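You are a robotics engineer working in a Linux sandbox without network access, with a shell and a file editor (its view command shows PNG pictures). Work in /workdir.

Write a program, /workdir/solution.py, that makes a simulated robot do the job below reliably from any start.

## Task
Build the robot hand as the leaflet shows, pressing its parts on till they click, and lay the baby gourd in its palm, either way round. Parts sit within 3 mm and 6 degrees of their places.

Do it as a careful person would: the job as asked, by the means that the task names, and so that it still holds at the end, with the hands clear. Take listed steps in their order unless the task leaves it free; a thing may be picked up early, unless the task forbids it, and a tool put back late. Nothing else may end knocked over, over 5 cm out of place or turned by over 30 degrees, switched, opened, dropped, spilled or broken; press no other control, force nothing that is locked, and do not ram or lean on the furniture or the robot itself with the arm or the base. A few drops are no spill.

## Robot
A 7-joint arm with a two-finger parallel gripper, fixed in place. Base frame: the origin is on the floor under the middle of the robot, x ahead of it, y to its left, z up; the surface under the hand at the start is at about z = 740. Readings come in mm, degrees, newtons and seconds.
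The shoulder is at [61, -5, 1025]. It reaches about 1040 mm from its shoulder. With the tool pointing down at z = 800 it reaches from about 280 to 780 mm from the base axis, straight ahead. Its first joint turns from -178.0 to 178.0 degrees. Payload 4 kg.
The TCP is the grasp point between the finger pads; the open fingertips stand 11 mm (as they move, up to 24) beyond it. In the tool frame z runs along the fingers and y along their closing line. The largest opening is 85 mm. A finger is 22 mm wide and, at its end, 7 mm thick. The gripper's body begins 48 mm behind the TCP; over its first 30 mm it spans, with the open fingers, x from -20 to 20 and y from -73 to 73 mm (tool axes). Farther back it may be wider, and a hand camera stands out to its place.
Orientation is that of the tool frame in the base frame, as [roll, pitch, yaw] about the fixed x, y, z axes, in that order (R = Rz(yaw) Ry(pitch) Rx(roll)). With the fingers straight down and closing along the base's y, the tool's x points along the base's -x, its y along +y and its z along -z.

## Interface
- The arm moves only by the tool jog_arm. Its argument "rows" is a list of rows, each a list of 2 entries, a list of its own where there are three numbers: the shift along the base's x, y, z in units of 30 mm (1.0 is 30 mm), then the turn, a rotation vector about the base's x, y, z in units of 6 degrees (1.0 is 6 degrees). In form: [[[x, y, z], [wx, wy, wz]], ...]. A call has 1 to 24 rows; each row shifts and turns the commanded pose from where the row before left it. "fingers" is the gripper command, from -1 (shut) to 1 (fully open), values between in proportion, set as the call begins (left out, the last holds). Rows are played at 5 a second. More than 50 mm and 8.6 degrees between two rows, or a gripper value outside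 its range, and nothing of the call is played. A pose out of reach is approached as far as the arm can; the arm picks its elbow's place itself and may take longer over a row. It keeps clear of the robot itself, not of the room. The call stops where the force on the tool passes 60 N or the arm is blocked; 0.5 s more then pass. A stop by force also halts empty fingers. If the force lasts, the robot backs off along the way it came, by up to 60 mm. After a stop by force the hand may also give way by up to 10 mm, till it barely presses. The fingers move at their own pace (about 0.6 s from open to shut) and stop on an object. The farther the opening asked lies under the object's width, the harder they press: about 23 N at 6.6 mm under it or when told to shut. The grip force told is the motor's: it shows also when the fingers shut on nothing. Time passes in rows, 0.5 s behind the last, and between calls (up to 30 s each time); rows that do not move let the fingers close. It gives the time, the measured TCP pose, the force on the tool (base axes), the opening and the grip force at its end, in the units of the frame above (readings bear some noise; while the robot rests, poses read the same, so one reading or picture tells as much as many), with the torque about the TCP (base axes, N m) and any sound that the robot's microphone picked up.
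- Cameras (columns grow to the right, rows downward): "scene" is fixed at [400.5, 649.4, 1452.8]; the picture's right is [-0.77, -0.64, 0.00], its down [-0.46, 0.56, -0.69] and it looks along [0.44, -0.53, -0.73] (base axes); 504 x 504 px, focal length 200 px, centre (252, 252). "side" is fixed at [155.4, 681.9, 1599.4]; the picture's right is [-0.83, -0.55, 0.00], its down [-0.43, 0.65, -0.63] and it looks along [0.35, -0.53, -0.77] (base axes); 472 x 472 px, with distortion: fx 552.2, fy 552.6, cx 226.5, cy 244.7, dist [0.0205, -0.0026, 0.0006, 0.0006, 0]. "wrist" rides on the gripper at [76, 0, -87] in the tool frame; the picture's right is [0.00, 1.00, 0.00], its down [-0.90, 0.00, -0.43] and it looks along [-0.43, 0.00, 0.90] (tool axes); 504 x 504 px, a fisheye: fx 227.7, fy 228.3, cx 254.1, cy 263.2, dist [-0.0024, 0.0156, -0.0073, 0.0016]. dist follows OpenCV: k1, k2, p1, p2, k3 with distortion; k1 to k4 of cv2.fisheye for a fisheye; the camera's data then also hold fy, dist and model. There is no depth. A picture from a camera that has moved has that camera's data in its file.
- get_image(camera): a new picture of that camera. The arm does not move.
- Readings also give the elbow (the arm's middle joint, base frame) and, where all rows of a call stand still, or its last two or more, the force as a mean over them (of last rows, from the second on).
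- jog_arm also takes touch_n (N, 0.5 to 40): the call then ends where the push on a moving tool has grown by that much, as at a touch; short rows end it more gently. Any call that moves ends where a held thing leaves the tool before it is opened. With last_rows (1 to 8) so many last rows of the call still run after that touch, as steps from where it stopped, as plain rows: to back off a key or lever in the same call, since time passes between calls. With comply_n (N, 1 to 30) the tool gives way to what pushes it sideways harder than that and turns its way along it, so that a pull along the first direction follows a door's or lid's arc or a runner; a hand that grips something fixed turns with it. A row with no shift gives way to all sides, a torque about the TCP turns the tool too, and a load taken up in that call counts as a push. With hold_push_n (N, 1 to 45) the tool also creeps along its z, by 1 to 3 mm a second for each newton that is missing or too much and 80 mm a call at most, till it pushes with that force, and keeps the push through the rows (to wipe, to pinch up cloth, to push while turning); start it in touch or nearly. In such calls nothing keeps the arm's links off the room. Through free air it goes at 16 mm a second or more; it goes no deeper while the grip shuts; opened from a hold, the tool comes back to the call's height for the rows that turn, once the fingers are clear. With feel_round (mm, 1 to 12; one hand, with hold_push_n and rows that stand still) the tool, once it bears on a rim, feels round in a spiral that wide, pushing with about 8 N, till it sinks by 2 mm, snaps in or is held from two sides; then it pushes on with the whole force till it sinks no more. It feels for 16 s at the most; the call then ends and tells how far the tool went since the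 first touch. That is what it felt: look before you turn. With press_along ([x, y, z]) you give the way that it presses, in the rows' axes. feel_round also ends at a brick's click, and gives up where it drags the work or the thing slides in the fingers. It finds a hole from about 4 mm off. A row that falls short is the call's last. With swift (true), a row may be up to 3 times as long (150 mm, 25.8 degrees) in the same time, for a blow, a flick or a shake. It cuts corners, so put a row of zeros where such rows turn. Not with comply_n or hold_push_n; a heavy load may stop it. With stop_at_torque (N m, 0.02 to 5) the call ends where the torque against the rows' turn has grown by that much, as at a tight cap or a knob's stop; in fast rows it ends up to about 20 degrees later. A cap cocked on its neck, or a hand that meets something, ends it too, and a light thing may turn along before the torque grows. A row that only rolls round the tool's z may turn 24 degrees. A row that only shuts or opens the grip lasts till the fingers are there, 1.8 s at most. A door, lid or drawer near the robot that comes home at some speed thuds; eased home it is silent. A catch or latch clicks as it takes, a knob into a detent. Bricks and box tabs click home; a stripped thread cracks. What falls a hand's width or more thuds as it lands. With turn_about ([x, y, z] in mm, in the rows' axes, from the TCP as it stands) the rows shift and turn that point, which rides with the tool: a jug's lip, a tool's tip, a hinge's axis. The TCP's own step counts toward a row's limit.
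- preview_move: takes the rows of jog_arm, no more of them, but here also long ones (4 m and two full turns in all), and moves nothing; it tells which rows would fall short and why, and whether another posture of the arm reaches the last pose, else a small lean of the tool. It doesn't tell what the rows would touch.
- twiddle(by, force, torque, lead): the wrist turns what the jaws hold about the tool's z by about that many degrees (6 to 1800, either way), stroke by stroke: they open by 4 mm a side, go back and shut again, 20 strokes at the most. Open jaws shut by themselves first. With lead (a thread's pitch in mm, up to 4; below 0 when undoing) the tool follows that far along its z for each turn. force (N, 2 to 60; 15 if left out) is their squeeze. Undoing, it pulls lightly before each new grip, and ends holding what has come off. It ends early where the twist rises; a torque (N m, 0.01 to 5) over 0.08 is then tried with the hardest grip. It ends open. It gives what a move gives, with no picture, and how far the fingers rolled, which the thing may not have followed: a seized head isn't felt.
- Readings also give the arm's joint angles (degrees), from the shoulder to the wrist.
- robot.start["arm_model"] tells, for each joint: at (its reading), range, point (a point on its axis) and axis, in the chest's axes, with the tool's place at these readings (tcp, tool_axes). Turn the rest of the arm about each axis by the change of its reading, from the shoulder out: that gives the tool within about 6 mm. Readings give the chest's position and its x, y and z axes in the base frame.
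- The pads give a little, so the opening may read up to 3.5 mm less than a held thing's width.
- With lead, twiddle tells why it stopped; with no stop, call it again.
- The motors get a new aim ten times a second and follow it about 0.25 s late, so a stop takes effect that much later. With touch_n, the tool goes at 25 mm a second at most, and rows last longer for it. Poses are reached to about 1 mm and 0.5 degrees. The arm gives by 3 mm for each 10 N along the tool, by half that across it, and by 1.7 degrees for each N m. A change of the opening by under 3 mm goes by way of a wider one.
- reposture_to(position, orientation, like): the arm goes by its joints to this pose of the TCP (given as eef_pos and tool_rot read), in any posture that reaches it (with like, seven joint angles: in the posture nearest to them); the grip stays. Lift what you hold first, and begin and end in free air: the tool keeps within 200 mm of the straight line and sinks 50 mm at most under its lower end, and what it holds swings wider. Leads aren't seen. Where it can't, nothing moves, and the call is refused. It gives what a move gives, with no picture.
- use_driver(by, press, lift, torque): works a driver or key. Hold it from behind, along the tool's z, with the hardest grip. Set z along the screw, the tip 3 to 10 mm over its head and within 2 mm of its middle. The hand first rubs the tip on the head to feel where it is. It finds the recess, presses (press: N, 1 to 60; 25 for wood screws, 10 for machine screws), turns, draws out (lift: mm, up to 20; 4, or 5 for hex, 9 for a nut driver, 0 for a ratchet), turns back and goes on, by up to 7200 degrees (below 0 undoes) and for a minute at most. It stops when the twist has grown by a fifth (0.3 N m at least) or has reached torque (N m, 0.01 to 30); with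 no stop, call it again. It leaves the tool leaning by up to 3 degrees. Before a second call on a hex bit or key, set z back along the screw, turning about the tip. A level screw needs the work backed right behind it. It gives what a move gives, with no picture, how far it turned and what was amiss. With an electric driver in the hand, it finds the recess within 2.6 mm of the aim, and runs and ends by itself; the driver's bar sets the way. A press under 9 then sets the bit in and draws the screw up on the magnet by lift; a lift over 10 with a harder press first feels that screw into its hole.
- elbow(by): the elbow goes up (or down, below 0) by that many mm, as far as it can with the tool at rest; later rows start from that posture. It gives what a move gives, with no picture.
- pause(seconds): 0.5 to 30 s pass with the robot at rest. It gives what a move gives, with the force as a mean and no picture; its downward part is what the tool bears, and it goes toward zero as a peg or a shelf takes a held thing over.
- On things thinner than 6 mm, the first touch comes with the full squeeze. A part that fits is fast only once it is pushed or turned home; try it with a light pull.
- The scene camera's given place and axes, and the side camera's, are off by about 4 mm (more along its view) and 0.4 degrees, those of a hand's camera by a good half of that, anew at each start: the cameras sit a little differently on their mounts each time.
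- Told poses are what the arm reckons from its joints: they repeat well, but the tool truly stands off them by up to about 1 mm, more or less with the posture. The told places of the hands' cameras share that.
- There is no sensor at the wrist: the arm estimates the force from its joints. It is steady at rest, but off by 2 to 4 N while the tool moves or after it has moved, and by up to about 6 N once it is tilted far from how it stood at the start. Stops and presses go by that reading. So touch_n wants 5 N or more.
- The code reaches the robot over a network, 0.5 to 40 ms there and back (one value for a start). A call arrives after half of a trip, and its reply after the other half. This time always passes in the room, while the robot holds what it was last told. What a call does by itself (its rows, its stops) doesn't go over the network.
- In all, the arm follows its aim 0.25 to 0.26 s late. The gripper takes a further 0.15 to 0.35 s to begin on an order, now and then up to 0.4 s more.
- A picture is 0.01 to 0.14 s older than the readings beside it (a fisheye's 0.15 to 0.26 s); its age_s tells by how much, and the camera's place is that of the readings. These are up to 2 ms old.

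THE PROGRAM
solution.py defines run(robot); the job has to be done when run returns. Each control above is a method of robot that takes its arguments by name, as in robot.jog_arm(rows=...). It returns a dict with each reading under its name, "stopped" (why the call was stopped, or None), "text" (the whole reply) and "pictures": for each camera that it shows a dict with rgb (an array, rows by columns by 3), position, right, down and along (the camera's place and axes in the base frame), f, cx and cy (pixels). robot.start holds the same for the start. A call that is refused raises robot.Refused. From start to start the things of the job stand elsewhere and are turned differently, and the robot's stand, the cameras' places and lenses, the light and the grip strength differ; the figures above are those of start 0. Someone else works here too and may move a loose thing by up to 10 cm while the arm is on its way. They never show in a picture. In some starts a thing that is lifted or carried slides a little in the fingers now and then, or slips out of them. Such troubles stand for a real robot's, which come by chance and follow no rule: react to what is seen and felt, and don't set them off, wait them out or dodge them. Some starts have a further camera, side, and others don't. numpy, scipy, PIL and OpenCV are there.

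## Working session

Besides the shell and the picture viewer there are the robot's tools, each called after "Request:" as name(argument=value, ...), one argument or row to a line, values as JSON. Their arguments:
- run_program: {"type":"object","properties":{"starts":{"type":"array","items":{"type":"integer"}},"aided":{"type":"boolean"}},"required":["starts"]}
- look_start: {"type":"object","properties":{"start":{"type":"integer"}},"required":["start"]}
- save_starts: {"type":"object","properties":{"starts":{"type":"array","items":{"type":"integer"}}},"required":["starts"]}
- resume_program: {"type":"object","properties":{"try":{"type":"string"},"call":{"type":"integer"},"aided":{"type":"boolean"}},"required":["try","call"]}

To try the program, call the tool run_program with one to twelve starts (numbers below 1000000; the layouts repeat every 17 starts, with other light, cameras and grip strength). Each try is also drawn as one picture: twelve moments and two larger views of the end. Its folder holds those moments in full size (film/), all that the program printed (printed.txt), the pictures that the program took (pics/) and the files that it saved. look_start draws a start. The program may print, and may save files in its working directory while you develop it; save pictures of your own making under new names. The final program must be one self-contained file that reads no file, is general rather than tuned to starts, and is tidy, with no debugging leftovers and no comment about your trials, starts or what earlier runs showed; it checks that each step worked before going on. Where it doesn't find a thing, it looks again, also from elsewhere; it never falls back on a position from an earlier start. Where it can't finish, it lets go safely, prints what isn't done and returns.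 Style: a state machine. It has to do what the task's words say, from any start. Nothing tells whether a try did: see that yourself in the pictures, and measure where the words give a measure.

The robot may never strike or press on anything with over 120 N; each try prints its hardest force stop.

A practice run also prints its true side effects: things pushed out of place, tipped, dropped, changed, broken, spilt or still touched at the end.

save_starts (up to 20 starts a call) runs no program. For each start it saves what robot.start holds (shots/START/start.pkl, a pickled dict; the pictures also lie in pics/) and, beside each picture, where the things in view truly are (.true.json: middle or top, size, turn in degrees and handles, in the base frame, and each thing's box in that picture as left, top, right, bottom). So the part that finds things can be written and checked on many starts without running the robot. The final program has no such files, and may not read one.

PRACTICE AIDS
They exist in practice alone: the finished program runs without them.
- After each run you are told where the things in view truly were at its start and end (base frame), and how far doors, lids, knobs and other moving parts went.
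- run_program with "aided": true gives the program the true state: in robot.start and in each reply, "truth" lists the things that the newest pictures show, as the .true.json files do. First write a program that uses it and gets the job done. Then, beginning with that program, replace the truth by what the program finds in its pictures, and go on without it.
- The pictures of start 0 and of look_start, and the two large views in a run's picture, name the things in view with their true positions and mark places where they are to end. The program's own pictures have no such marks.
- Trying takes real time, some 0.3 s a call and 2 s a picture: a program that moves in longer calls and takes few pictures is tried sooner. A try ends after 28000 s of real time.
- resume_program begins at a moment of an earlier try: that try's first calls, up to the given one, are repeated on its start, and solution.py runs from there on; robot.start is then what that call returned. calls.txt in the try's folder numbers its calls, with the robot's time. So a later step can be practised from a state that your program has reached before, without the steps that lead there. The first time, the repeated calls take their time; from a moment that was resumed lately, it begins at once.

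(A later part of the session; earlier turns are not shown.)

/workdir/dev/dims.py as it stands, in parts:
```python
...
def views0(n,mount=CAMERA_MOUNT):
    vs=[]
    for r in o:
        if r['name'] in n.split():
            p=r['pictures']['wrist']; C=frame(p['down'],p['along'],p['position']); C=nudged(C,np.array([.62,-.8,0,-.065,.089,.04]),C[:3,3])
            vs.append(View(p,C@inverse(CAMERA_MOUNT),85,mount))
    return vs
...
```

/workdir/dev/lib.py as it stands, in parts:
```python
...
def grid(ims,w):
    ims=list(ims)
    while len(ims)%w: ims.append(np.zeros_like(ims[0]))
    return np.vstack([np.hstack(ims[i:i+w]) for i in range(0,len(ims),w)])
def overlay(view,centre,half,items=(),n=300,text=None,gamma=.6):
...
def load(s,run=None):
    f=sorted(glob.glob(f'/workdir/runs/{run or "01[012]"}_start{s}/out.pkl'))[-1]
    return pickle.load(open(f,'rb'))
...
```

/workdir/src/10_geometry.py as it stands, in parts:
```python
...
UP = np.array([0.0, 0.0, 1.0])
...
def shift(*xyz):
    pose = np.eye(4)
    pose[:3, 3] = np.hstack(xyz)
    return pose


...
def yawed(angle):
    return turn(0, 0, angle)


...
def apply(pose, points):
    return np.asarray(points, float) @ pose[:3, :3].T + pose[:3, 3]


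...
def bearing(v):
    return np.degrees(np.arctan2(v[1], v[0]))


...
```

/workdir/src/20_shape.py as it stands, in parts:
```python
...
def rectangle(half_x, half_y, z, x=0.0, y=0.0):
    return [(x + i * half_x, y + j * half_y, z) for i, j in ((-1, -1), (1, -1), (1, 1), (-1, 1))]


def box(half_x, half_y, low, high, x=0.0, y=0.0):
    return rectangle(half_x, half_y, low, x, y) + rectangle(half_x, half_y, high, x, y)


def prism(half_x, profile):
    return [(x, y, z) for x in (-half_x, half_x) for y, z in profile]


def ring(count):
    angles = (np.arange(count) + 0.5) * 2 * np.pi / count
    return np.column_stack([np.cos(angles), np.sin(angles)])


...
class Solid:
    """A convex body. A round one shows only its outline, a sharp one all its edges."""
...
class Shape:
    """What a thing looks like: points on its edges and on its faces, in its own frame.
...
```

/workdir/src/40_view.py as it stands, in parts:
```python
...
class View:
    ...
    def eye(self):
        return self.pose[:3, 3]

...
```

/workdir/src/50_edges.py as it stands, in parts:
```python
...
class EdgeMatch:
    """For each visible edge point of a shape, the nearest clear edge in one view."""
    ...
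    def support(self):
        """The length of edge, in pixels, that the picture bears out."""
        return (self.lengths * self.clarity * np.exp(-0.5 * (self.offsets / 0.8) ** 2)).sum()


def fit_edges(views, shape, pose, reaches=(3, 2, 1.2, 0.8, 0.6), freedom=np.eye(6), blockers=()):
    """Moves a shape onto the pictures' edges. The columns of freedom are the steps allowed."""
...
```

Request:
run_program(
  starts=[1,3,5,6,7,8,10,11,12,13,16],
  aided=true,
)

```text
start 1: the program ran to its end; ended at 80 s after 59 calls; force stops 0; side effects: none; picture: runs/011_start1/film.png
truly, at the start (base frame, mm): robot hand stand middle [594.0, -18.0, 772.0], turned -89.0 degrees; palm pad middle [835.0, -360.0, 751.0], turned -19.0 degrees; baby gourd middle [548.0, -216.0, 772.0], turned -90.0 degrees; driver board middle [730.0, -299.0, 757.0], turned -30.0 degrees; palm cover middle [531.0, -477.0, 749.0], turned 97.0 degrees; finger motor middle [759.0, 253.0, 756.0], turned -86.0 degrees; finger lower link middle [464.0, 47.0, 756.0], turned 120.0 degrees; finger upper link middle [831.0, 172.0, 755.0], turned 105.0 degrees; finger tip middle [734.0, 31.0, 756.0], turned 63.0 degrees; finger motor middle [552.0, 178.0, 765.0], turned 6.0 degrees; finger lower link middle [551.0, 224.0, 765.0], turned 105.0 degrees; finger upper link middle [572.0, 308.0, 764.0], turned 43.0 degrees; finger tip middle [536.0, 425.0, 760.0], turned 106.0 degrees; finger motor middle [785.0, 64.0, 756.0], turned 61.0 degrees; finger lower link middle [766.0, -222.0, 756.0], turned 45.0 degrees; finger upper link middle [713.0, 220.0, 753.0], turned 59.0 degrees
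truly, at the end (base frame, mm): robot hand stand middle [594.0, -18.0, 772.0], turned -89.0 degrees; palm pad middle [835.0, -360.0, 751.0], turned -19.0 degrees; baby gourd middle [548.0, -216.0, 772.0], turned -90.0 degrees; driver board middle [730.0, -299.0, 757.0], turned -30.0 degrees; palm cover middle [531.0, -477.0, 749.0], turned 97.0 degrees; finger motor middle [759.0, 253.0, 756.0], turned -86.0 degrees; finger lower link middle [464.0, 47.0, 756.0], turned 120.0 degrees; finger upper link middle [831.0, 172.0, 755.0], turned 105.0 degrees; finger tip middle [734.0, 31.0, 756.0], turned 63.0 degrees; finger motor middle [552.0, 178.0, 765.0], turned 6.0 degrees; finger lower link middle [551.0, 224.0, 765.0], turned 105.0 degrees; finger upper link middle [572.0, 308.0, 764.0], turned 43.0 degrees; finger tip middle [536.0, 425.0, 760.0], turned 106.0 degrees; finger motor middle [785.0, 64.0, 756.0], turned 61.0 degrees; finger lower link middle [766.0, -222.0, 756.0], turned 45.0 degrees; finger upper link middle [713.0, 220.0, 753.0], turned 59.0 degrees

start 3: the program ran to its end; ended at 82 s after 59 calls; force stops 0; side effects: none; picture: runs/011_start3/film.png
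truly, at the start (base frame, mm): robot hand stand middle [469.0, 7.0, 772.0], turned -89.0 degrees; palm pad middle [407.0, -327.0, 760.0], turned -93.0 degrees; baby gourd middle [314.0, -257.0, 763.0], turned 75.0 degrees; driver board middle [309.0, 29.0, 748.0], turned -41.0 degrees; palm cover middle [517.0, -344.0, 758.0], turned 149.0 degrees; finger motor middle [678.0, 334.0, 756.0], turned -9.0 degrees; finger lower link middle [592.0, 55.0, 756.0], turned -10.0 degrees; finger upper link middle [285.0, 323.0, 755.0], turned 178.0 degrees; finger tip middle [360.0, 228.0, 765.0], turned 22.0 degrees; finger motor middle [468.0, 428.0, 765.0], turned -93.0 degrees; finger lower link middle [595.0, 207.0, 752.0], turned -1.0 degrees; finger upper link middle [602.0, 422.0, 752.0], turned -158.0 degrees; finger tip middle [630.0, 162.0, 756.0], turned 99.0 degrees; finger motor middle [303.0, -75.0, 756.0], turned -110.0 degrees; finger lower link middle [627.0, -59.0, 756.0], turned 60.0 degrees; finger upper link middle [573.0, 153.0, 760.0], turned 38.0 degrees
truly, at the end (base frame, mm): robot hand stand middle [469.0, 7.0, 772.0], turned -89.0 degrees; palm pad middle [407.0, -327.0, 760.0], turned -93.0 degrees; baby gourd middle [314.0, -257.0, 763.0], turned 75.0 degrees; driver board middle [309.0, 29.0, 748.0], turned -41.0 degrees; palm cover middle [517.0, -344.0, 758.0], turned 149.0 degrees; finger motor middle [678.0, 334.0, 756.0], turned -9.0 degrees; finger lower link middle [592.0, 55.0, 756.0], turned -10.0 degrees; finger upper link middle [285.0, 323.0, 755.0], turned 178.0 degrees; finger tip middle [360.0, 228.0, 765.0], turned 22.0 degrees; finger motor middle [468.0, 428.0, 765.0], turned -93.0 degrees; finger lower link middle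 [595.0, 207.0, 752.0], turned -1.0 degrees; finger upper link middle [602.0, 422.0, 752.0], turned -158.0 degrees; finger tip middle [630.0, 162.0, 756.0], turned 99.0 degrees; finger motor middle [303.0, -75.0, 756.0], turned -110.0 degrees; finger lower link middle [627.0, -59.0, 756.0], turned 60.0 degrees; finger upper link middle [573.0, 153.0, 760.0], turned 38.0 degrees

start 5: the program ran to its end; ended at 82 s after 59 calls; force stops 0; side effects: none; picture: runs/011_start5/film.png
truly, at the start (base frame, mm): robot hand stand middle [481.0, 256.0, 772.0], turned -46.0 degrees; palm pad middle [733.0, -127.0, 756.0], turned 111.0 degrees; baby gourd middle [681.0, 274.0, 767.0], turned -134.0 degrees; driver board middle [378.0, 360.0, 757.0], turned 169.0 degrees; palm cover middle [775.0, 245.0, 749.0], turned 77.0 degrees; finger motor middle [398.0, 612.0, 756.0], turned 47.0 degrees; finger lower link middle [283.0, 376.0, 765.0], turned 177.0 degrees; finger upper link middle [172.0, 520.0, 764.0], turned 122.0 degrees; finger tip middle [519.0, 527.0, 756.0], turned -146.0 degrees; finger motor middle [246.0, 235.0, 756.0], turned -96.0 degrees; finger lower link middle [189.0, 460.0, 765.0], turned 161.0 degrees; finger upper link middle [364.0, 138.0, 755.0], turned -82.0 degrees; finger tip middle [559.0, 481.0, 756.0], turned 6.0 degrees; finger motor middle [192.0, 309.0, 756.0], turned 132.0 degrees; finger lower link middle [241.0, 500.0, 765.0], turned 59.0 degrees; finger upper link middle [597.0, 409.0, 755.0], turned 49.0 degrees
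truly, at the end (base frame, mm): robot hand stand middle [481.0, 256.0, 772.0], turned -46.0 degrees; palm pad middle [733.0, -127.0, 756.0], turned 111.0 degrees; baby gourd middle [681.0, 274.0, 767.0], turned -134.0 degrees; driver board middle [378.0, 360.0, 757.0], turned 169.0 degrees; palm cover middle [775.0, 245.0, 749.0], turned 77.0 degrees; finger motor middle [398.0, 612.0, 756.0], turned 47.0 degrees; finger lower link middle [283.0, 376.0, 765.0], turned 177.0 degrees; finger upper link middle [172.0, 520.0, 764.0], turned 122.0 degrees; finger tip middle [519.0, 527.0, 756.0], turned -146.0 degrees; finger motor middle [246.0, 235.0, 756.0], turned -96.0 degrees; finger lower link middle [189.0, 460.0, 765.0], turned 161.0 degrees; finger upper link middle [364.0, 138.0, 755.0], turned -82.0 degrees; finger tip middle [559.0, 481.0, 756.0], turned 6.0 degrees; finger motor middle [192.0, 309.0, 756.0], turned 132.0 degrees; finger lower link middle [241.0, 500.0, 765.0], turned 59.0 degrees; finger upper link middle [597.0, 409.0, 755.0], turned 49.0 degrees

start 6: the program ran to its end; ended at 83 s after 59 calls; force stops 0; side effects: none; picture: runs/011_start6/film.png
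truly, at the start (base frame, mm): robot hand stand middle [468.0, 100.0, 772.0], turned -90.0 degrees; palm pad middle [514.0, -265.0, 760.0], turned -105.0 degrees; baby gourd middle [502.0, -120.0, 772.0], turned -104.0 degrees; driver board middle [632.0, -62.0, 757.0], turned 19.0 degrees; palm cover middle [565.0, -388.0, 751.0], turned 75.0 degrees; finger motor middle [669.0, 478.0, 756.0], turned -90.0 degrees; finger lower link middle [569.0, 239.0, 765.0], turned 82.0 degrees; finger upper link middle [604.0, 425.0, 752.0], turned 147.0 degrees; finger tip middle [551.0, 368.0, 765.0], turned -90.0 degrees; finger motor middle [336.0, 30.0, 756.0], turned 96.0 degrees; finger lower link middle [608.0, 179.0, 756.0], turned -169.0 degrees; finger upper link middle [293.0, 171.0, 755.0], turned 141.0 degrees; finger tip middle [300.0, 552.0, 756.0], turned 51.0 degrees; finger motor middle [283.0, 272.0, 756.0], turned -165.0 degrees; finger lower link middle [599.0, 96.0, 756.0], turned 136.0 degrees; finger upper link middle [331.0, 226.0, 755.0], turned -177.0 degrees
truly, at the end (base frame, mm): robot hand stand middle [468.0, 100.0, 772.0], turned -90.0 degrees; palm pad middle [514.0, -265.0, 760.0], turned -105.0 degrees; baby gourd middle [502.0, -120.0, 772.0], turned -104.0 degrees; driver board middle [632.0, -62.0, 757.0], turned 19.0 degrees; palm cover middle [565.0, -388.0, 751.0], turned 75.0 degrees; finger motor middle [669.0, 478.0, 756.0], turned -90.0 degrees; finger lower link middle [569.0, 239.0, 765.0], turned 82.0 degrees; finger upper link middle [604.0, 425.0, 752.0], turned 147.0 degrees; finger tip middle [551.0, 368.0, 765.0], turned -90.0 degrees; finger motor middle [336.0, 30.0, 756.0], turned 96.0 degrees; finger lower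 link middle [608.0, 179.0, 756.0], turned -169.0 degrees; finger upper link middle [293.0, 171.0, 755.0], turned 141.0 degrees; finger tip middle [300.0, 552.0, 756.0], turned 51.0 degrees; finger motor middle [283.0, 272.0, 756.0], turned -165.0 degrees; finger lower link middle [599.0, 96.0, 756.0], turned 136.0 degrees; finger upper link middle [331.0, 226.0, 755.0], turned -177.0 degrees

start 7: the program ran to its end; ended at 86 s after 60 calls; force stops 0; side effects: none; picture: runs/011_start7/film.png
truly, at the start (base frame, mm): robot hand stand middle [556.0, 4.0, 772.0], turned -92.0 degrees; palm pad middle [448.0, -460.0, 751.0], turned 150.0 degrees; baby gourd middle [420.0, -209.0, 763.0], turned 73.0 degrees; driver board middle [538.0, -146.0, 757.0], turned 153.0 degrees; palm cover middle [578.0, -466.0, 751.0], turned 127.0 degrees; finger motor middle [522.0, 463.0, 756.0], turned 37.0 degrees; finger lower link middle [791.0, 311.0, 756.0], turned -38.0 degrees; finger upper link middle [712.0, 177.0, 753.0], turned 68.0 degrees; finger tip middle [563.0, 524.0, 756.0], turned 173.0 degrees; finger motor middle [795.0, 145.0, 756.0], turned -39.0 degrees; finger lower link middle [710.0, 43.0, 756.0], turned 22.0 degrees; finger upper link middle [413.0, 269.0, 755.0], turned 79.0 degrees; finger tip middle [518.0, 242.0, 765.0], turned -69.0 degrees; finger motor middle [719.0, 236.0, 756.0], turned 127.0 degrees; finger lower link middle [418.0, 124.0, 756.0], turned -48.0 degrees; finger upper link middle [530.0, 161.0, 764.0], turned 13.0 degrees
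truly, at the end (base frame, mm): robot hand stand middle [556.0, 4.0, 772.0], turned -92.0 degrees; palm pad middle [448.0, -460.0, 751.0], turned 150.0 degrees; baby gourd middle [420.0, -209.0, 763.0], turned 73.0 degrees; driver board middle [538.0, -146.0, 757.0], turned 153.0 degrees; palm cover middle [578.0, -466.0, 751.0], turned 127.0 degrees; finger motor middle [522.0, 463.0, 756.0], turned 37.0 degrees; finger lower link middle [791.0, 311.0, 756.0], turned -38.0 degrees; finger upper link middle [712.0, 177.0, 753.0], turned 68.0 degrees; finger tip middle [563.0, 524.0, 756.0], turned 173.0 degrees; finger motor middle [795.0, 145.0, 756.0], turned -39.0 degrees; finger lower link middle [710.0, 43.0, 756.0], turned 22.0 degrees; finger upper link middle [413.0, 269.0, 755.0], turned 79.0 degrees; finger tip middle [518.0, 242.0, 765.0], turned -69.0 degrees; finger motor middle [719.0, 236.0, 756.0], turned 127.0 degrees; finger lower link middle [418.0, 124.0, 756.0], turned -48.0 degrees; finger upper link middle [530.0, 161.0, 764.0], turned 13.0 degrees

start 8: the program ran to its end; ended at 82 s after 59 calls; force stops 0; side effects: none; picture: runs/011_start8/film.png
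truly, at the start (base frame, mm): robot hand stand middle [513.0, -97.0, 772.0], turned -97.0 degrees; palm pad middle [364.0, -572.0, 756.0], turned 58.0 degrees; baby gourd middle [435.0, -353.0, 772.0], turned -92.0 degrees; driver board middle [694.0, -176.0, 748.0], turned -51.0 degrees; palm cover middle [752.0, -370.0, 749.0], turned -125.0 degrees; finger motor middle [393.0, 42.0, 752.0], turned 80.0 degrees; finger lower link middle [657.0, 205.0, 756.0], turned 175.0 degrees; finger upper link middle [561.0, 174.0, 764.0], turned 174.0 degrees; finger tip middle [443.0, 238.0, 765.0], turned -83.0 degrees; finger motor middle [650.0, 365.0, 756.0], turned -31.0 degrees; finger lower link middle [560.0, 242.0, 765.0], turned -180.0 degrees; finger upper link middle [437.0, 296.0, 764.0], turned 167.0 degrees; finger tip middle [675.0, 85.0, 756.0], turned -139.0 degrees; finger motor middle [350.0, 210.0, 756.0], turned -76.0 degrees; finger lower link middle [677.0, -16.0, 756.0], turned 80.0 degrees; finger upper link middle [346.0, 3.0, 755.0], turned -32.0 degrees
truly, at the end (base frame, mm): robot hand stand middle [513.0, -97.0, 772.0], turned -97.0 degrees; palm pad middle [364.0, -572.0, 756.0], turned 58.0 degrees; baby gourd middle [435.0, -353.0, 772.0], turned -92.0 degrees; driver board middle [694.0, -176.0, 748.0], turned -51.0 degrees; palm cover middle [752.0, -370.0, 749.0], turned -125.0 degrees; finger motor middle [393.0, 42.0, 752.0], turned 80.0 degrees; finger lower link middle [657.0, 205.0, 756.0], turned 175.0 degrees; finger upper link middle [561.0, 174.0, 764.0], turned 174.0 degrees; finger tip middle [443.0, 238.0, 765.0], turned -83.0 degrees; finger motor middle [650.0, 365.0, 756.0], turned -31.0 degrees; finger lower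 link middle [560.0, 242.0, 765.0], turned -180.0 degrees; finger upper link middle [437.0, 296.0, 764.0], turned 167.0 degrees; finger tip middle [675.0, 85.0, 756.0], turned -139.0 degrees; finger motor middle [350.0, 210.0, 756.0], turned -76.0 degrees; finger lower link middle [677.0, -16.0, 756.0], turned 80.0 degrees; finger upper link middle [346.0, 3.0, 755.0], turned -32.0 degrees

start 10: the program ran to its end; ended at 78 s after 59 calls; force stops 0; side effects: none; picture: runs/011_start10/film.png
truly, at the start (base frame, mm): robot hand stand middle [562.0, -54.0, 772.0], turned -88.0 degrees; palm pad middle [602.0, -219.0, 760.0], turned 168.0 degrees; baby gourd middle [395.0, -191.0, 763.0], turned 102.0 degrees; driver board middle [693.0, -464.0, 753.0], turned 96.0 degrees; palm cover middle [415.0, -481.0, 749.0], turned -69.0 degrees; finger motor middle [752.0, 312.0, 756.0], turned -89.0 degrees; finger lower link middle [608.0, 417.0, 756.0], turned -65.0 degrees; finger upper link middle [709.0, 264.0, 751.0], turned -74.0 degrees; finger tip middle [430.0, 137.0, 756.0], turned -132.0 degrees; finger motor middle [511.0, 312.0, 765.0], turned -94.0 degrees; finger lower link middle [418.0, 220.0, 756.0], turned -74.0 degrees; finger upper link middle [416.0, 327.0, 755.0], turned 130.0 degrees; finger tip middle [735.0, 232.0, 756.0], turned 4.0 degrees; finger motor middle [517.0, 73.0, 765.0], turned 158.0 degrees; finger lower link middle [414.0, -50.0, 756.0], turned 77.0 degrees; finger upper link middle [667.0, 108.0, 764.0], turned -34.0 degrees
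truly, at the end (base frame, mm): robot hand stand middle [562.0, -54.0, 772.0], turned -88.0 degrees; palm pad middle [602.0, -219.0, 760.0], turned 168.0 degrees; baby gourd middle [395.0, -191.0, 763.0], turned 102.0 degrees; driver board middle [693.0, -464.0, 753.0], turned 96.0 degrees; palm cover middle [415.0, -481.0, 749.0], turned -69.0 degrees; finger motor middle [752.0, 312.0, 756.0], turned -89.0 degrees; finger lower link middle [608.0, 417.0, 756.0], turned -65.0 degrees; finger upper link middle [709.0, 264.0, 751.0], turned -74.0 degrees; finger tip middle [430.0, 137.0, 756.0], turned -132.0 degrees; finger motor middle [511.0, 312.0, 765.0], turned -94.0 degrees; finger lower link middle [418.0, 220.0, 756.0], turned -74.0 degrees; finger upper link middle [416.0, 327.0, 755.0], turned 130.0 degrees; finger tip middle [735.0, 232.0, 756.0], turned 4.0 degrees; finger motor middle [517.0, 73.0, 765.0], turned 158.0 degrees; finger lower link middle [414.0, -50.0, 756.0], turned 77.0 degrees; finger upper link middle [667.0, 108.0, 764.0], turned -34.0 degrees

start 11: the program ran to its end; ended at 83 s after 59 calls; force stops 0; side effects: none; picture: runs/011_start11/film.png
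truly, at the start (base frame, mm): robot hand stand middle [519.0, -66.0, 772.0], turned -89.0 degrees; palm pad middle [570.0, -473.0, 760.0], turned 2.0 degrees; baby gourd middle [683.0, -119.0, 763.0], turned -67.0 degrees; driver board middle [367.0, -418.0, 748.0], turned 170.0 degrees; palm cover middle [348.0, -254.0, 749.0], turned -100.0 degrees; finger motor middle [686.0, 116.0, 756.0], turned -170.0 degrees; finger lower link middle [496.0, 295.0, 765.0], turned -96.0 degrees; finger upper link middle [557.0, 31.0, 752.0], turned 105.0 degrees; finger tip middle [680.0, 228.0, 756.0], turned 175.0 degrees; finger motor middle [551.0, 406.0, 752.0], turned -102.0 degrees; finger lower link middle [363.0, 101.0, 756.0], turned 131.0 degrees; finger upper link middle [548.0, 460.0, 755.0], turned -56.0 degrees; finger tip middle [361.0, 202.0, 756.0], turned 114.0 degrees; finger motor middle [356.0, 322.0, 756.0], turned 175.0 degrees; finger lower link middle [422.0, 371.0, 765.0], turned 121.0 degrees; finger upper link middle [545.0, 152.0, 764.0], turned 38.0 degrees
truly, at the end (base frame, mm): robot hand stand middle [519.0, -66.0, 772.0], turned -89.0 degrees; palm pad middle [570.0, -473.0, 760.0], turned 2.0 degrees; baby gourd middle [683.0, -119.0, 763.0], turned -67.0 degrees; driver board middle [367.0, -418.0, 748.0], turned 170.0 degrees; palm cover middle [348.0, -254.0, 749.0], turned -100.0 degrees; finger motor middle [686.0, 116.0, 756.0], turned -170.0 degrees; finger lower link middle [496.0, 295.0, 765.0], turned -96.0 degrees; finger upper link middle [557.0, 31.0, 752.0], turned 105.0 degrees; finger tip middle [680.0, 228.0, 756.0], turned 175.0 degrees; finger motor middle [551.0, 406.0, 752.0], turned -102.0 degrees; finger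 lower link middle [363.0, 101.0, 756.0], turned 131.0 degrees; finger upper link middle [548.0, 460.0, 755.0], turned -56.0 degrees; finger tip middle [361.0, 202.0, 756.0], turned 114.0 degrees; finger motor middle [356.0, 322.0, 756.0], turned 175.0 degrees; finger lower link middle [422.0, 371.0, 765.0], turned 121.0 degrees; finger upper link middle [545.0, 152.0, 764.0], turned 38.0 degrees

start 12: the program ran to its end; ended at 85 s after 60 calls; force stops 0; side effects: none; picture: runs/011_start12/film.png
truly, at the start (base frame, mm): robot hand stand middle [307.0, 380.0, 772.0], turned -51.0 degrees; palm pad middle [457.0, 322.0, 760.0], turned 175.0 degrees; baby gourd middle [409.0, 118.0, 763.0], turned -40.0 degrees; driver board middle [523.0, 445.0, 748.0], turned 43.0 degrees; palm cover middle [688.0, 52.0, 749.0], turned -27.0 degrees; finger motor middle [-61.0, 557.0, 756.0], turned 11.0 degrees; finger lower link middle [120.0, 541.0, 765.0], turned 123.0 degrees; finger upper link middle [12.0, 478.0, 755.0], turned -16.0 degrees; finger tip middle [12.0, 587.0, 765.0], turned -173.0 degrees; finger motor middle [347.0, 525.0, 756.0], turned 18.0 degrees; finger lower link middle [302.0, 677.0, 756.0], turned 156.0 degrees; finger upper link middle [265.0, 798.0, 755.0], turned -91.0 degrees; finger tip middle [146.0, 651.0, 765.0], turned 143.0 degrees; finger motor middle [-18.0, 678.0, 760.0], turned -168.0 degrees; finger lower link middle [193.0, 481.0, 765.0], turned -60.0 degrees; finger upper link middle [112.0, 394.0, 755.0], turned 54.0 degrees
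truly, at the end (base frame, mm): robot hand stand middle [307.0, 380.0, 772.0], turned -51.0 degrees; palm pad middle [457.0, 322.0, 760.0], turned 175.0 degrees; baby gourd middle [409.0, 118.0, 763.0], turned -40.0 degrees; driver board middle [523.0, 445.0, 748.0], turned 43.0 degrees; palm cover middle [688.0, 52.0, 749.0], turned -27.0 degrees; finger motor middle [-61.0, 557.0, 756.0], turned 11.0 degrees; finger lower link middle [120.0, 541.0, 765.0], turned 123.0 degrees; finger upper link middle [12.0, 478.0, 755.0], turned -16.0 degrees; finger tip middle [12.0, 587.0, 765.0], turned -173.0 degrees; finger motor middle [347.0, 525.0, 756.0], turned 18.0 degrees; finger lower link middle [302.0, 677.0, 756.0], turned 156.0 degrees; finger upper link middle [265.0, 798.0, 755.0], turned -91.0 degrees; finger tip middle [146.0, 651.0, 765.0], turned 143.0 degrees; finger motor middle [-18.0, 678.0, 760.0], turned -168.0 degrees; finger lower link middle [193.0, 481.0, 765.0], turned -60.0 degrees; finger upper link middle [112.0, 394.0, 755.0], turned 54.0 degrees

start 13: the program ran to its end; ended at 79 s after 58 calls; force stops 0; side effects: none; picture: runs/011_start13/film.png
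truly, at the start (base frame, mm): robot hand stand middle [322.0, -378.0, 772.0], turned -130.0 degrees; palm pad middle [-39.0, -562.0, 751.0], turned -158.0 degrees; baby gourd middle [378.0, -626.0, 763.0], turned -136.0 degrees; driver board middle [0.0, -688.0, 754.0], turned 25.0 degrees; palm cover middle [186.0, -621.0, 758.0], turned 49.0 degrees; finger motor middle [614.0, -310.0, 752.0], turned -162.0 degrees; finger lower link middle [419.0, -183.0, 765.0], turned -134.0 degrees; finger upper link middle [494.0, -28.0, 755.0], turned 104.0 degrees; finger tip middle [548.0, -227.0, 765.0], turned -65.0 degrees; finger motor middle [179.0, -298.0, 756.0], turned -38.0 degrees; finger lower link middle [628.0, -2.0, 756.0], turned 83.0 degrees; finger upper link middle [691.0, -136.0, 759.0], turned -99.0 degrees; finger tip middle [454.0, -234.0, 765.0], turned -123.0 degrees; finger motor middle [685.0, -62.0, 756.0], turned 3.0 degrees; finger lower link middle [296.0, -219.0, 756.0], turned -85.0 degrees; finger upper link middle [523.0, -94.0, 764.0], turned 119.0 degrees
truly, at the end (base frame, mm): robot hand stand middle [322.0, -378.0, 772.0], turned -130.0 degrees; palm pad middle [-39.0, -562.0, 751.0], turned -158.0 degrees; baby gourd middle [378.0, -626.0, 763.0], turned -136.0 degrees; driver board middle [0.0, -688.0, 754.0], turned 25.0 degrees; palm cover middle [186.0, -621.0, 758.0], turned 49.0 degrees; finger motor middle [614.0, -310.0, 752.0], turned -162.0 degrees; finger lower link middle [419.0, -183.0, 765.0], turned -134.0 degrees; finger upper link middle [494.0, -28.0, 755.0], turned 104.0 degrees; finger tip middle [548.0, -227.0, 765.0], turned -65.0 degrees; finger motor middle [179.0, -298.0, 756.0], turned -38.0 degrees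; finger lower link middle [628.0, -2.0, 756.0], turned 83.0 degrees; finger upper link middle [691.0, -136.0, 759.0], turned -99.0 degrees; finger tip middle [454.0, -234.0, 765.0], turned -123.0 degrees; finger motor middle [685.0, -62.0, 756.0], turned 3.0 degrees; finger lower link middle [296.0, -219.0, 756.0], turned -85.0 degrees; finger upper link middle [523.0, -94.0, 764.0], turned 119.0 degrees

start 16: the program ran to its end; ended at 82 s after 59 calls; force stops 0; side effects: none; picture: runs/011_start16/film.png
truly, at the start (base frame, mm): robot hand stand middle [515.0, 239.0, 772.0], turned -93.0 degrees; palm pad middle [359.0, -104.0, 751.0], turned 119.0 degrees; baby gourd middle [448.0, 34.0, 772.0], turned -90.0 degrees; driver board middle [409.0, -230.0, 748.0], turned -76.0 degrees; palm cover middle [740.0, -93.0, 749.0], turned -130.0 degrees; finger motor middle [454.0, 493.0, 765.0], turned 83.0 degrees; finger lower link middle [494.0, 536.0, 765.0], turned -67.0 degrees; finger upper link middle [688.0, 505.0, 755.0], turned -4.0 degrees; finger tip middle [372.0, 665.0, 756.0], turned -147.0 degrees; finger motor middle [486.0, 342.0, 752.0], turned 89.0 degrees; finger lower link middle [358.0, 360.0, 756.0], turned -23.0 degrees; finger upper link middle [352.0, 566.0, 755.0], turned 101.0 degrees; finger tip middle [358.0, 492.0, 756.0], turned 154.0 degrees; finger motor middle [369.0, 257.0, 756.0], turned -171.0 degrees; finger lower link middle [569.0, 530.0, 765.0], turned -140.0 degrees; finger upper link middle [677.0, 659.0, 755.0], turned 50.0 degrees
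truly, at the end (base frame, mm): robot hand stand middle [515.0, 239.0, 772.0], turned -93.0 degrees; palm pad middle [359.0, -104.0, 751.0], turned 119.0 degrees; baby gourd middle [448.0, 34.0, 772.0], turned -90.0 degrees; driver board middle [409.0, -230.0, 748.0], turned -76.0 degrees; palm cover middle [740.0, -93.0, 749.0], turned -130.0 degrees; finger motor middle [454.0, 493.0, 765.0], turned 83.0 degrees; finger lower link middle [494.0, 536.0, 765.0], turned -67.0 degrees; finger upper link middle [688.0, 505.0, 755.0], turned -4.0 degrees; finger tip middle [372.0, 665.0, 756.0], turned -147.0 degrees; finger motor middle [486.0, 342.0, 752.0], turned 89.0 degrees; finger lower link middle [358.0, 360.0, 756.0], turned -23.0 degrees; finger upper link middle [352.0, 566.0, 755.0], turned 101.0 degrees; finger tip middle [358.0, 492.0, 756.0], turned 154.0 degrees; finger motor middle [369.0, 257.0, 756.0], turned -171.0 degrees; finger lower link middle [569.0, 530.0, 765.0], turned -140.0 degrees; finger upper link middle [677.0, 659.0, 755.0], turned 50.0 degrees
```

```bash
ls /workdir/runs
```

```text
002_start0
003_start0
004_start0
005_start0
006_start0
007_start0
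008_start0
010_start4
010_start9
011_start1
011_start10
011_start11
011_start12
011_start13
011_start16
011_start3
011_start5
011_start6
011_start7
011_start8
```

```bash
cd /workdir && cat > src/25_kit.py <<'E'
# ---------------------------------------------------------------------------
# The kit. A part's frame has its origin in the middle of its underside and, once
# the part is mounted, the axes of the stand: x across the palm, y toward the fingers.
# ---------------------------------------------------------------------------

HALF_DEPTH, FOOT_HEIGHT, PEG_HEIGHT = 11.6, 8.0, 6.6
PLATE_TOP, PALM_TOP = 15.5, 52.0
PALM_MIDDLE = (0.0, 22.0)
FINGER_PEGS, THUMB_PEG = [(-44.0, 70.0), (0.0, 70.0), (44.0, 70.0)], (-22.0, -26.0)


def foot_stripes(half_x):
    return [([(x, side * (HALF_DEPTH + 0.4), z) for x, z, _ in rectangle(half_x - 2, 1.5, 0, y=4.5)],
             (0, side, 0), "orange") for side in (-1, 1)]


def link_shape(half_x, height, lean, colour, hub_colour, striped=False):
    solids = [Solid(box(half_x, HALF_DEPTH, 0, FOOT_HEIGHT), colour),
              Solid(rectangle(half_x, HALF_DEPTH, FOOT_HEIGHT) + rectangle(half_x, HALF_DEPTH, height, y=lean), colour),
              Solid(box(half_x - 5.9, 4, height, height + PEG_HEIGHT, y=lean), "metal")]
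    hubs = [([(side * (half_x + 0.5), lean / 2 + y, 15.3 + z) for y, z in 7.1 * ring(12)], (side, 0, 0), hub_colour)
            for side in (-1, 1)]
    return Shape(solids, hubs + (foot_stripes(half_x) if striped else []))


def tip_shape(half_x, way, striped=False):
    sections = [(0, 1.0, 11.85, 0, 0.45), (8, 1.0, 11.85, 0, 0.45), (19, 0.98, 11.4, 2.9, 0.55),
                (26, 0.82, 9.95, 5.9, 0.65), (30, 0.61, 7.6, 6.6, 0.75), (32, 0.28, 3.4, 5.0, 0.75)]
    circle = ring(16) / abs(ring(16)).max()
    corners = [(x * width * half_x, y * half_y + way * lean, z) for z, width, half_y, lean, power in sections
               for x, y in np.sign(circle) * abs(circle) ** power]
    return Shape([Solid(corners, "black", round_=True)], foot_stripes(half_x - 3) if striped else [])


def board_shape():
    chips = [(rectangle(4, 4, 3.0, 25 * i, 9 * j), UP, "black") for i in (-1, 1) for j in (-1, 1)]
    return Shape([Solid(box(35.4, 17.3, 0, 2.4), "green"), Solid(box(9, 9, 2.4, 17.2), "metal")], chips)


def cover_shape():
    return Shape([Solid(box(35.4, 17.4, 0, 4), "metal"), Solid(box(41.9, 22.8, 4, 7.7), "metal"),
                  Solid(box(22.6, 4.7, 7.7, 16.6), "metal")], spacing=4.0)


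def pad_shape():
    return Shape([Solid(prism(37.9, [(0, 0), (side * 21.9, 0), (side * 21.9, 22.2), (0, 13.5)]), "pale")
                  for side in (-1, 1)], spacing=4.0)


def gourd_shape():
    """The origin is its centre of mass, and the stem is at +x."""
    sections = [(-69, 8), (-65, 16.6), (-56, 24.3), (-40, 26.2), (-15, 25.7), (10, 24.3),
                (35, 22), (58, 22.6), (70, 18.9), (78, 9.5), (82, 4)]
    return Shape([Solid([(x, *(radius * p)) for x, radius in sections[first:last] for p in ring(12)], "gourd", True)
                  for first, last in ((0, 7), (6, 11))], spacing=6.0)


def stand_shape():
    outline = [(-63.8, -18), (-50, -40.7), (36, -40.7), (63.8, 2), (63.8, 80), (59, 84.8), (-59, 84.8), (-63.8, 80)]
    solids = [Solid(box(79.7, 89.5, 0, PLATE_TOP), "grey"),
              Solid([(x, y, z) for x, y in outline for z in (PLATE_TOP, PALM_TOP + 0.4)], "grey"),
              Solid(box(29.2, 3.25, PLATE_TOP, 64.3, y=-80.75), "metal"),
              Solid(box(8.5, 4, PALM_TOP + 0.4, PALM_TOP + PEG_HEIGHT, *THUMB_PEG), "metal")]
    solids += [Solid(box(6, 4, PALM_TOP + 0.4, PALM_TOP + PEG_HEIGHT, *peg), "metal") for peg in FINGER_PEGS]
    solids += [Solid([(x, y, 39.3 + z) for x, z in radius * ring(16) for y in ends], "metal", round_=True)
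               for radius, ends in ((17.1, (-40.7, -64.7)), (22.7, (-64.7, -77.5)))]
    screws = [(-54, 33.5, 52.8), (-54, -8.4, 52.8), (54, 33.5, 52.8), (28, -28.5, 52.8),
              (-65, -76, 17.2), (65, -76, 17.2)]
    marks = [([(x + u, y + v, z) for u, v in 2.6 * ring(6)], UP, "metal") for x, y, z in screws]
    return Shape(solids, marks + [(rectangle(36, 18, PALM_TOP + 0.4, *PALM_MIDDLE), UP, "black")], spacing=6.0)


def leaflet_shape():
    """The leaflet on its prop. The origin is the middle of its lower edge; it leans back along x."""
    return Shape([Solid([(x, y, z) for y in (-210, 210) for x, z in ((0, 0), (152, 264), (188, 0))], "paper")],
                 spacing=14.0)


SHAPES = {
    "driver board": board_shape(),
    "palm cover": cover_shape(),
    "palm pad": pad_shape(),
    "finger motor": link_shape(11.6, 24, 0, "black", "metal"),
    "finger lower link": link_shape(11.6, 25, 4, "metal", "black"),
    "finger upper link": link_shape(11.6, 23, -5, "grey", "metal"),
    "finger tip": tip_shape(11.9, -1),
    "thumb motor": link_shape(14.7, 24, 0, "black", "orange", striped=True),
    "thumb lower link": link_shape(14.7, 25, -4, "orange", "black"),
    "thumb upper link": link_shape(14.7, 23, 5, "grey", "orange", striped=True),
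    "thumb tip": tip_shape(15.0, 1, striped=True),
    "baby gourd": gourd_shape(),
}
STAND, LEAFLET = stand_shape(), leaflet_shape()


E
cat > dev/t6.py <<'E'
exec(open('/workdir/dev/dims.py').read())
M=shift(0,0,-3.2)@np.load('dev/mount0.npy')
ims=[]
for n,k,xyz,yaw in [('fm','finger motor',(491,505,740),-151),('fl','finger lower link',(350,388,740),68),('fu','finger upper link',(365,277,740),-76),('ft','finger tip',(641,271,740),94),('tm','thumb motor',(464,-284,749),-138),('tl','thumb lower link',(761,-332,740),-27.4),('tu','thumb upper link',(671.8,-409,740),132.4),('tt','thumb tip',(689,-171,740),None)]:
    vs=views0(n,M); sh=SHAPES[k]; best=[]
    for a in ([yaw] if yaw else range(0,360,20)):
        T=fit_edges(vs,sh,shift(xyz)@yawed(a),(4,4,3,3,2,2,1),np.eye(6)[:,[0,1,5]]); best.append((sum(EdgeMatch(v,sh,T,.6).support() for v in vs),a,T))
    T=max(best,key=lambda b:b[0])[2]; print(k,T[:3,3],bearing(T[:3,0]),len(sh.skin),len(sh.edge_points),len(vs))
    ims+=[overlay(v,apply(T,sh.centre),sh.radius*1.1,[(sh,T)] if n in('tm','tu','tt') and i%2 else [],n=170) for i,v in enumerate(vs[1:9])]
cv2.imwrite('v/a.png',grid(ims,8))
print({k:(len(s.skin),len(s.edge_points),sum(len(x.planes) for x in s.solids)) for k,s in {**SHAPES,'stand':STAND}.items()})
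E
time python3 dev/t6.py
```

```text
finger motor [491.26 504.64 740.  ] -151.30872437091074 416 156 9
finger lower link [349.84 387.85 740.  ] 67.95435738183993 444 160 9
finger upper link [365.18 276.85 740.  ] -75.99312852317107 414 156 9
finger tip [641.02 270.52 740.  ] 93.70818375738764 428 491 9
thumb motor [ 463.96 -284.49  749.  ] -138.09776847684313 490 208 9
thumb lower link [ 760.92 -332.1   740.  ] -27.338254980911866 522 176 9
thumb upper link [ 671.59 -408.98  740.  ] 131.97445686551075 488 208 9
thumb tip [ 687.59 -171.1   740.  ] -95.65532441612523 499 533 9
{'driver board': (768, 264, 12), 'palm cover': (630, 304, 18), 'palm pad': (742, 182, 12), 'finger motor': (416, 156, 18), 'finger lower link': (444, 160, 18), 'finger upper link': (414, 156, 18), 'finger tip': (428, 491, 122), 'thumb motor': (490, 208, 18), 'thumb lower link': (522, 176, 18), 'thumb upper link': (488, 208, 18), 'thumb tip': (499, 533, 122), 'baby gourd': (638, 528, 124), 'stand': (2674, 818, 82)}
real	0m2.333s
user	0m2.248s
sys	0m0.238s
```

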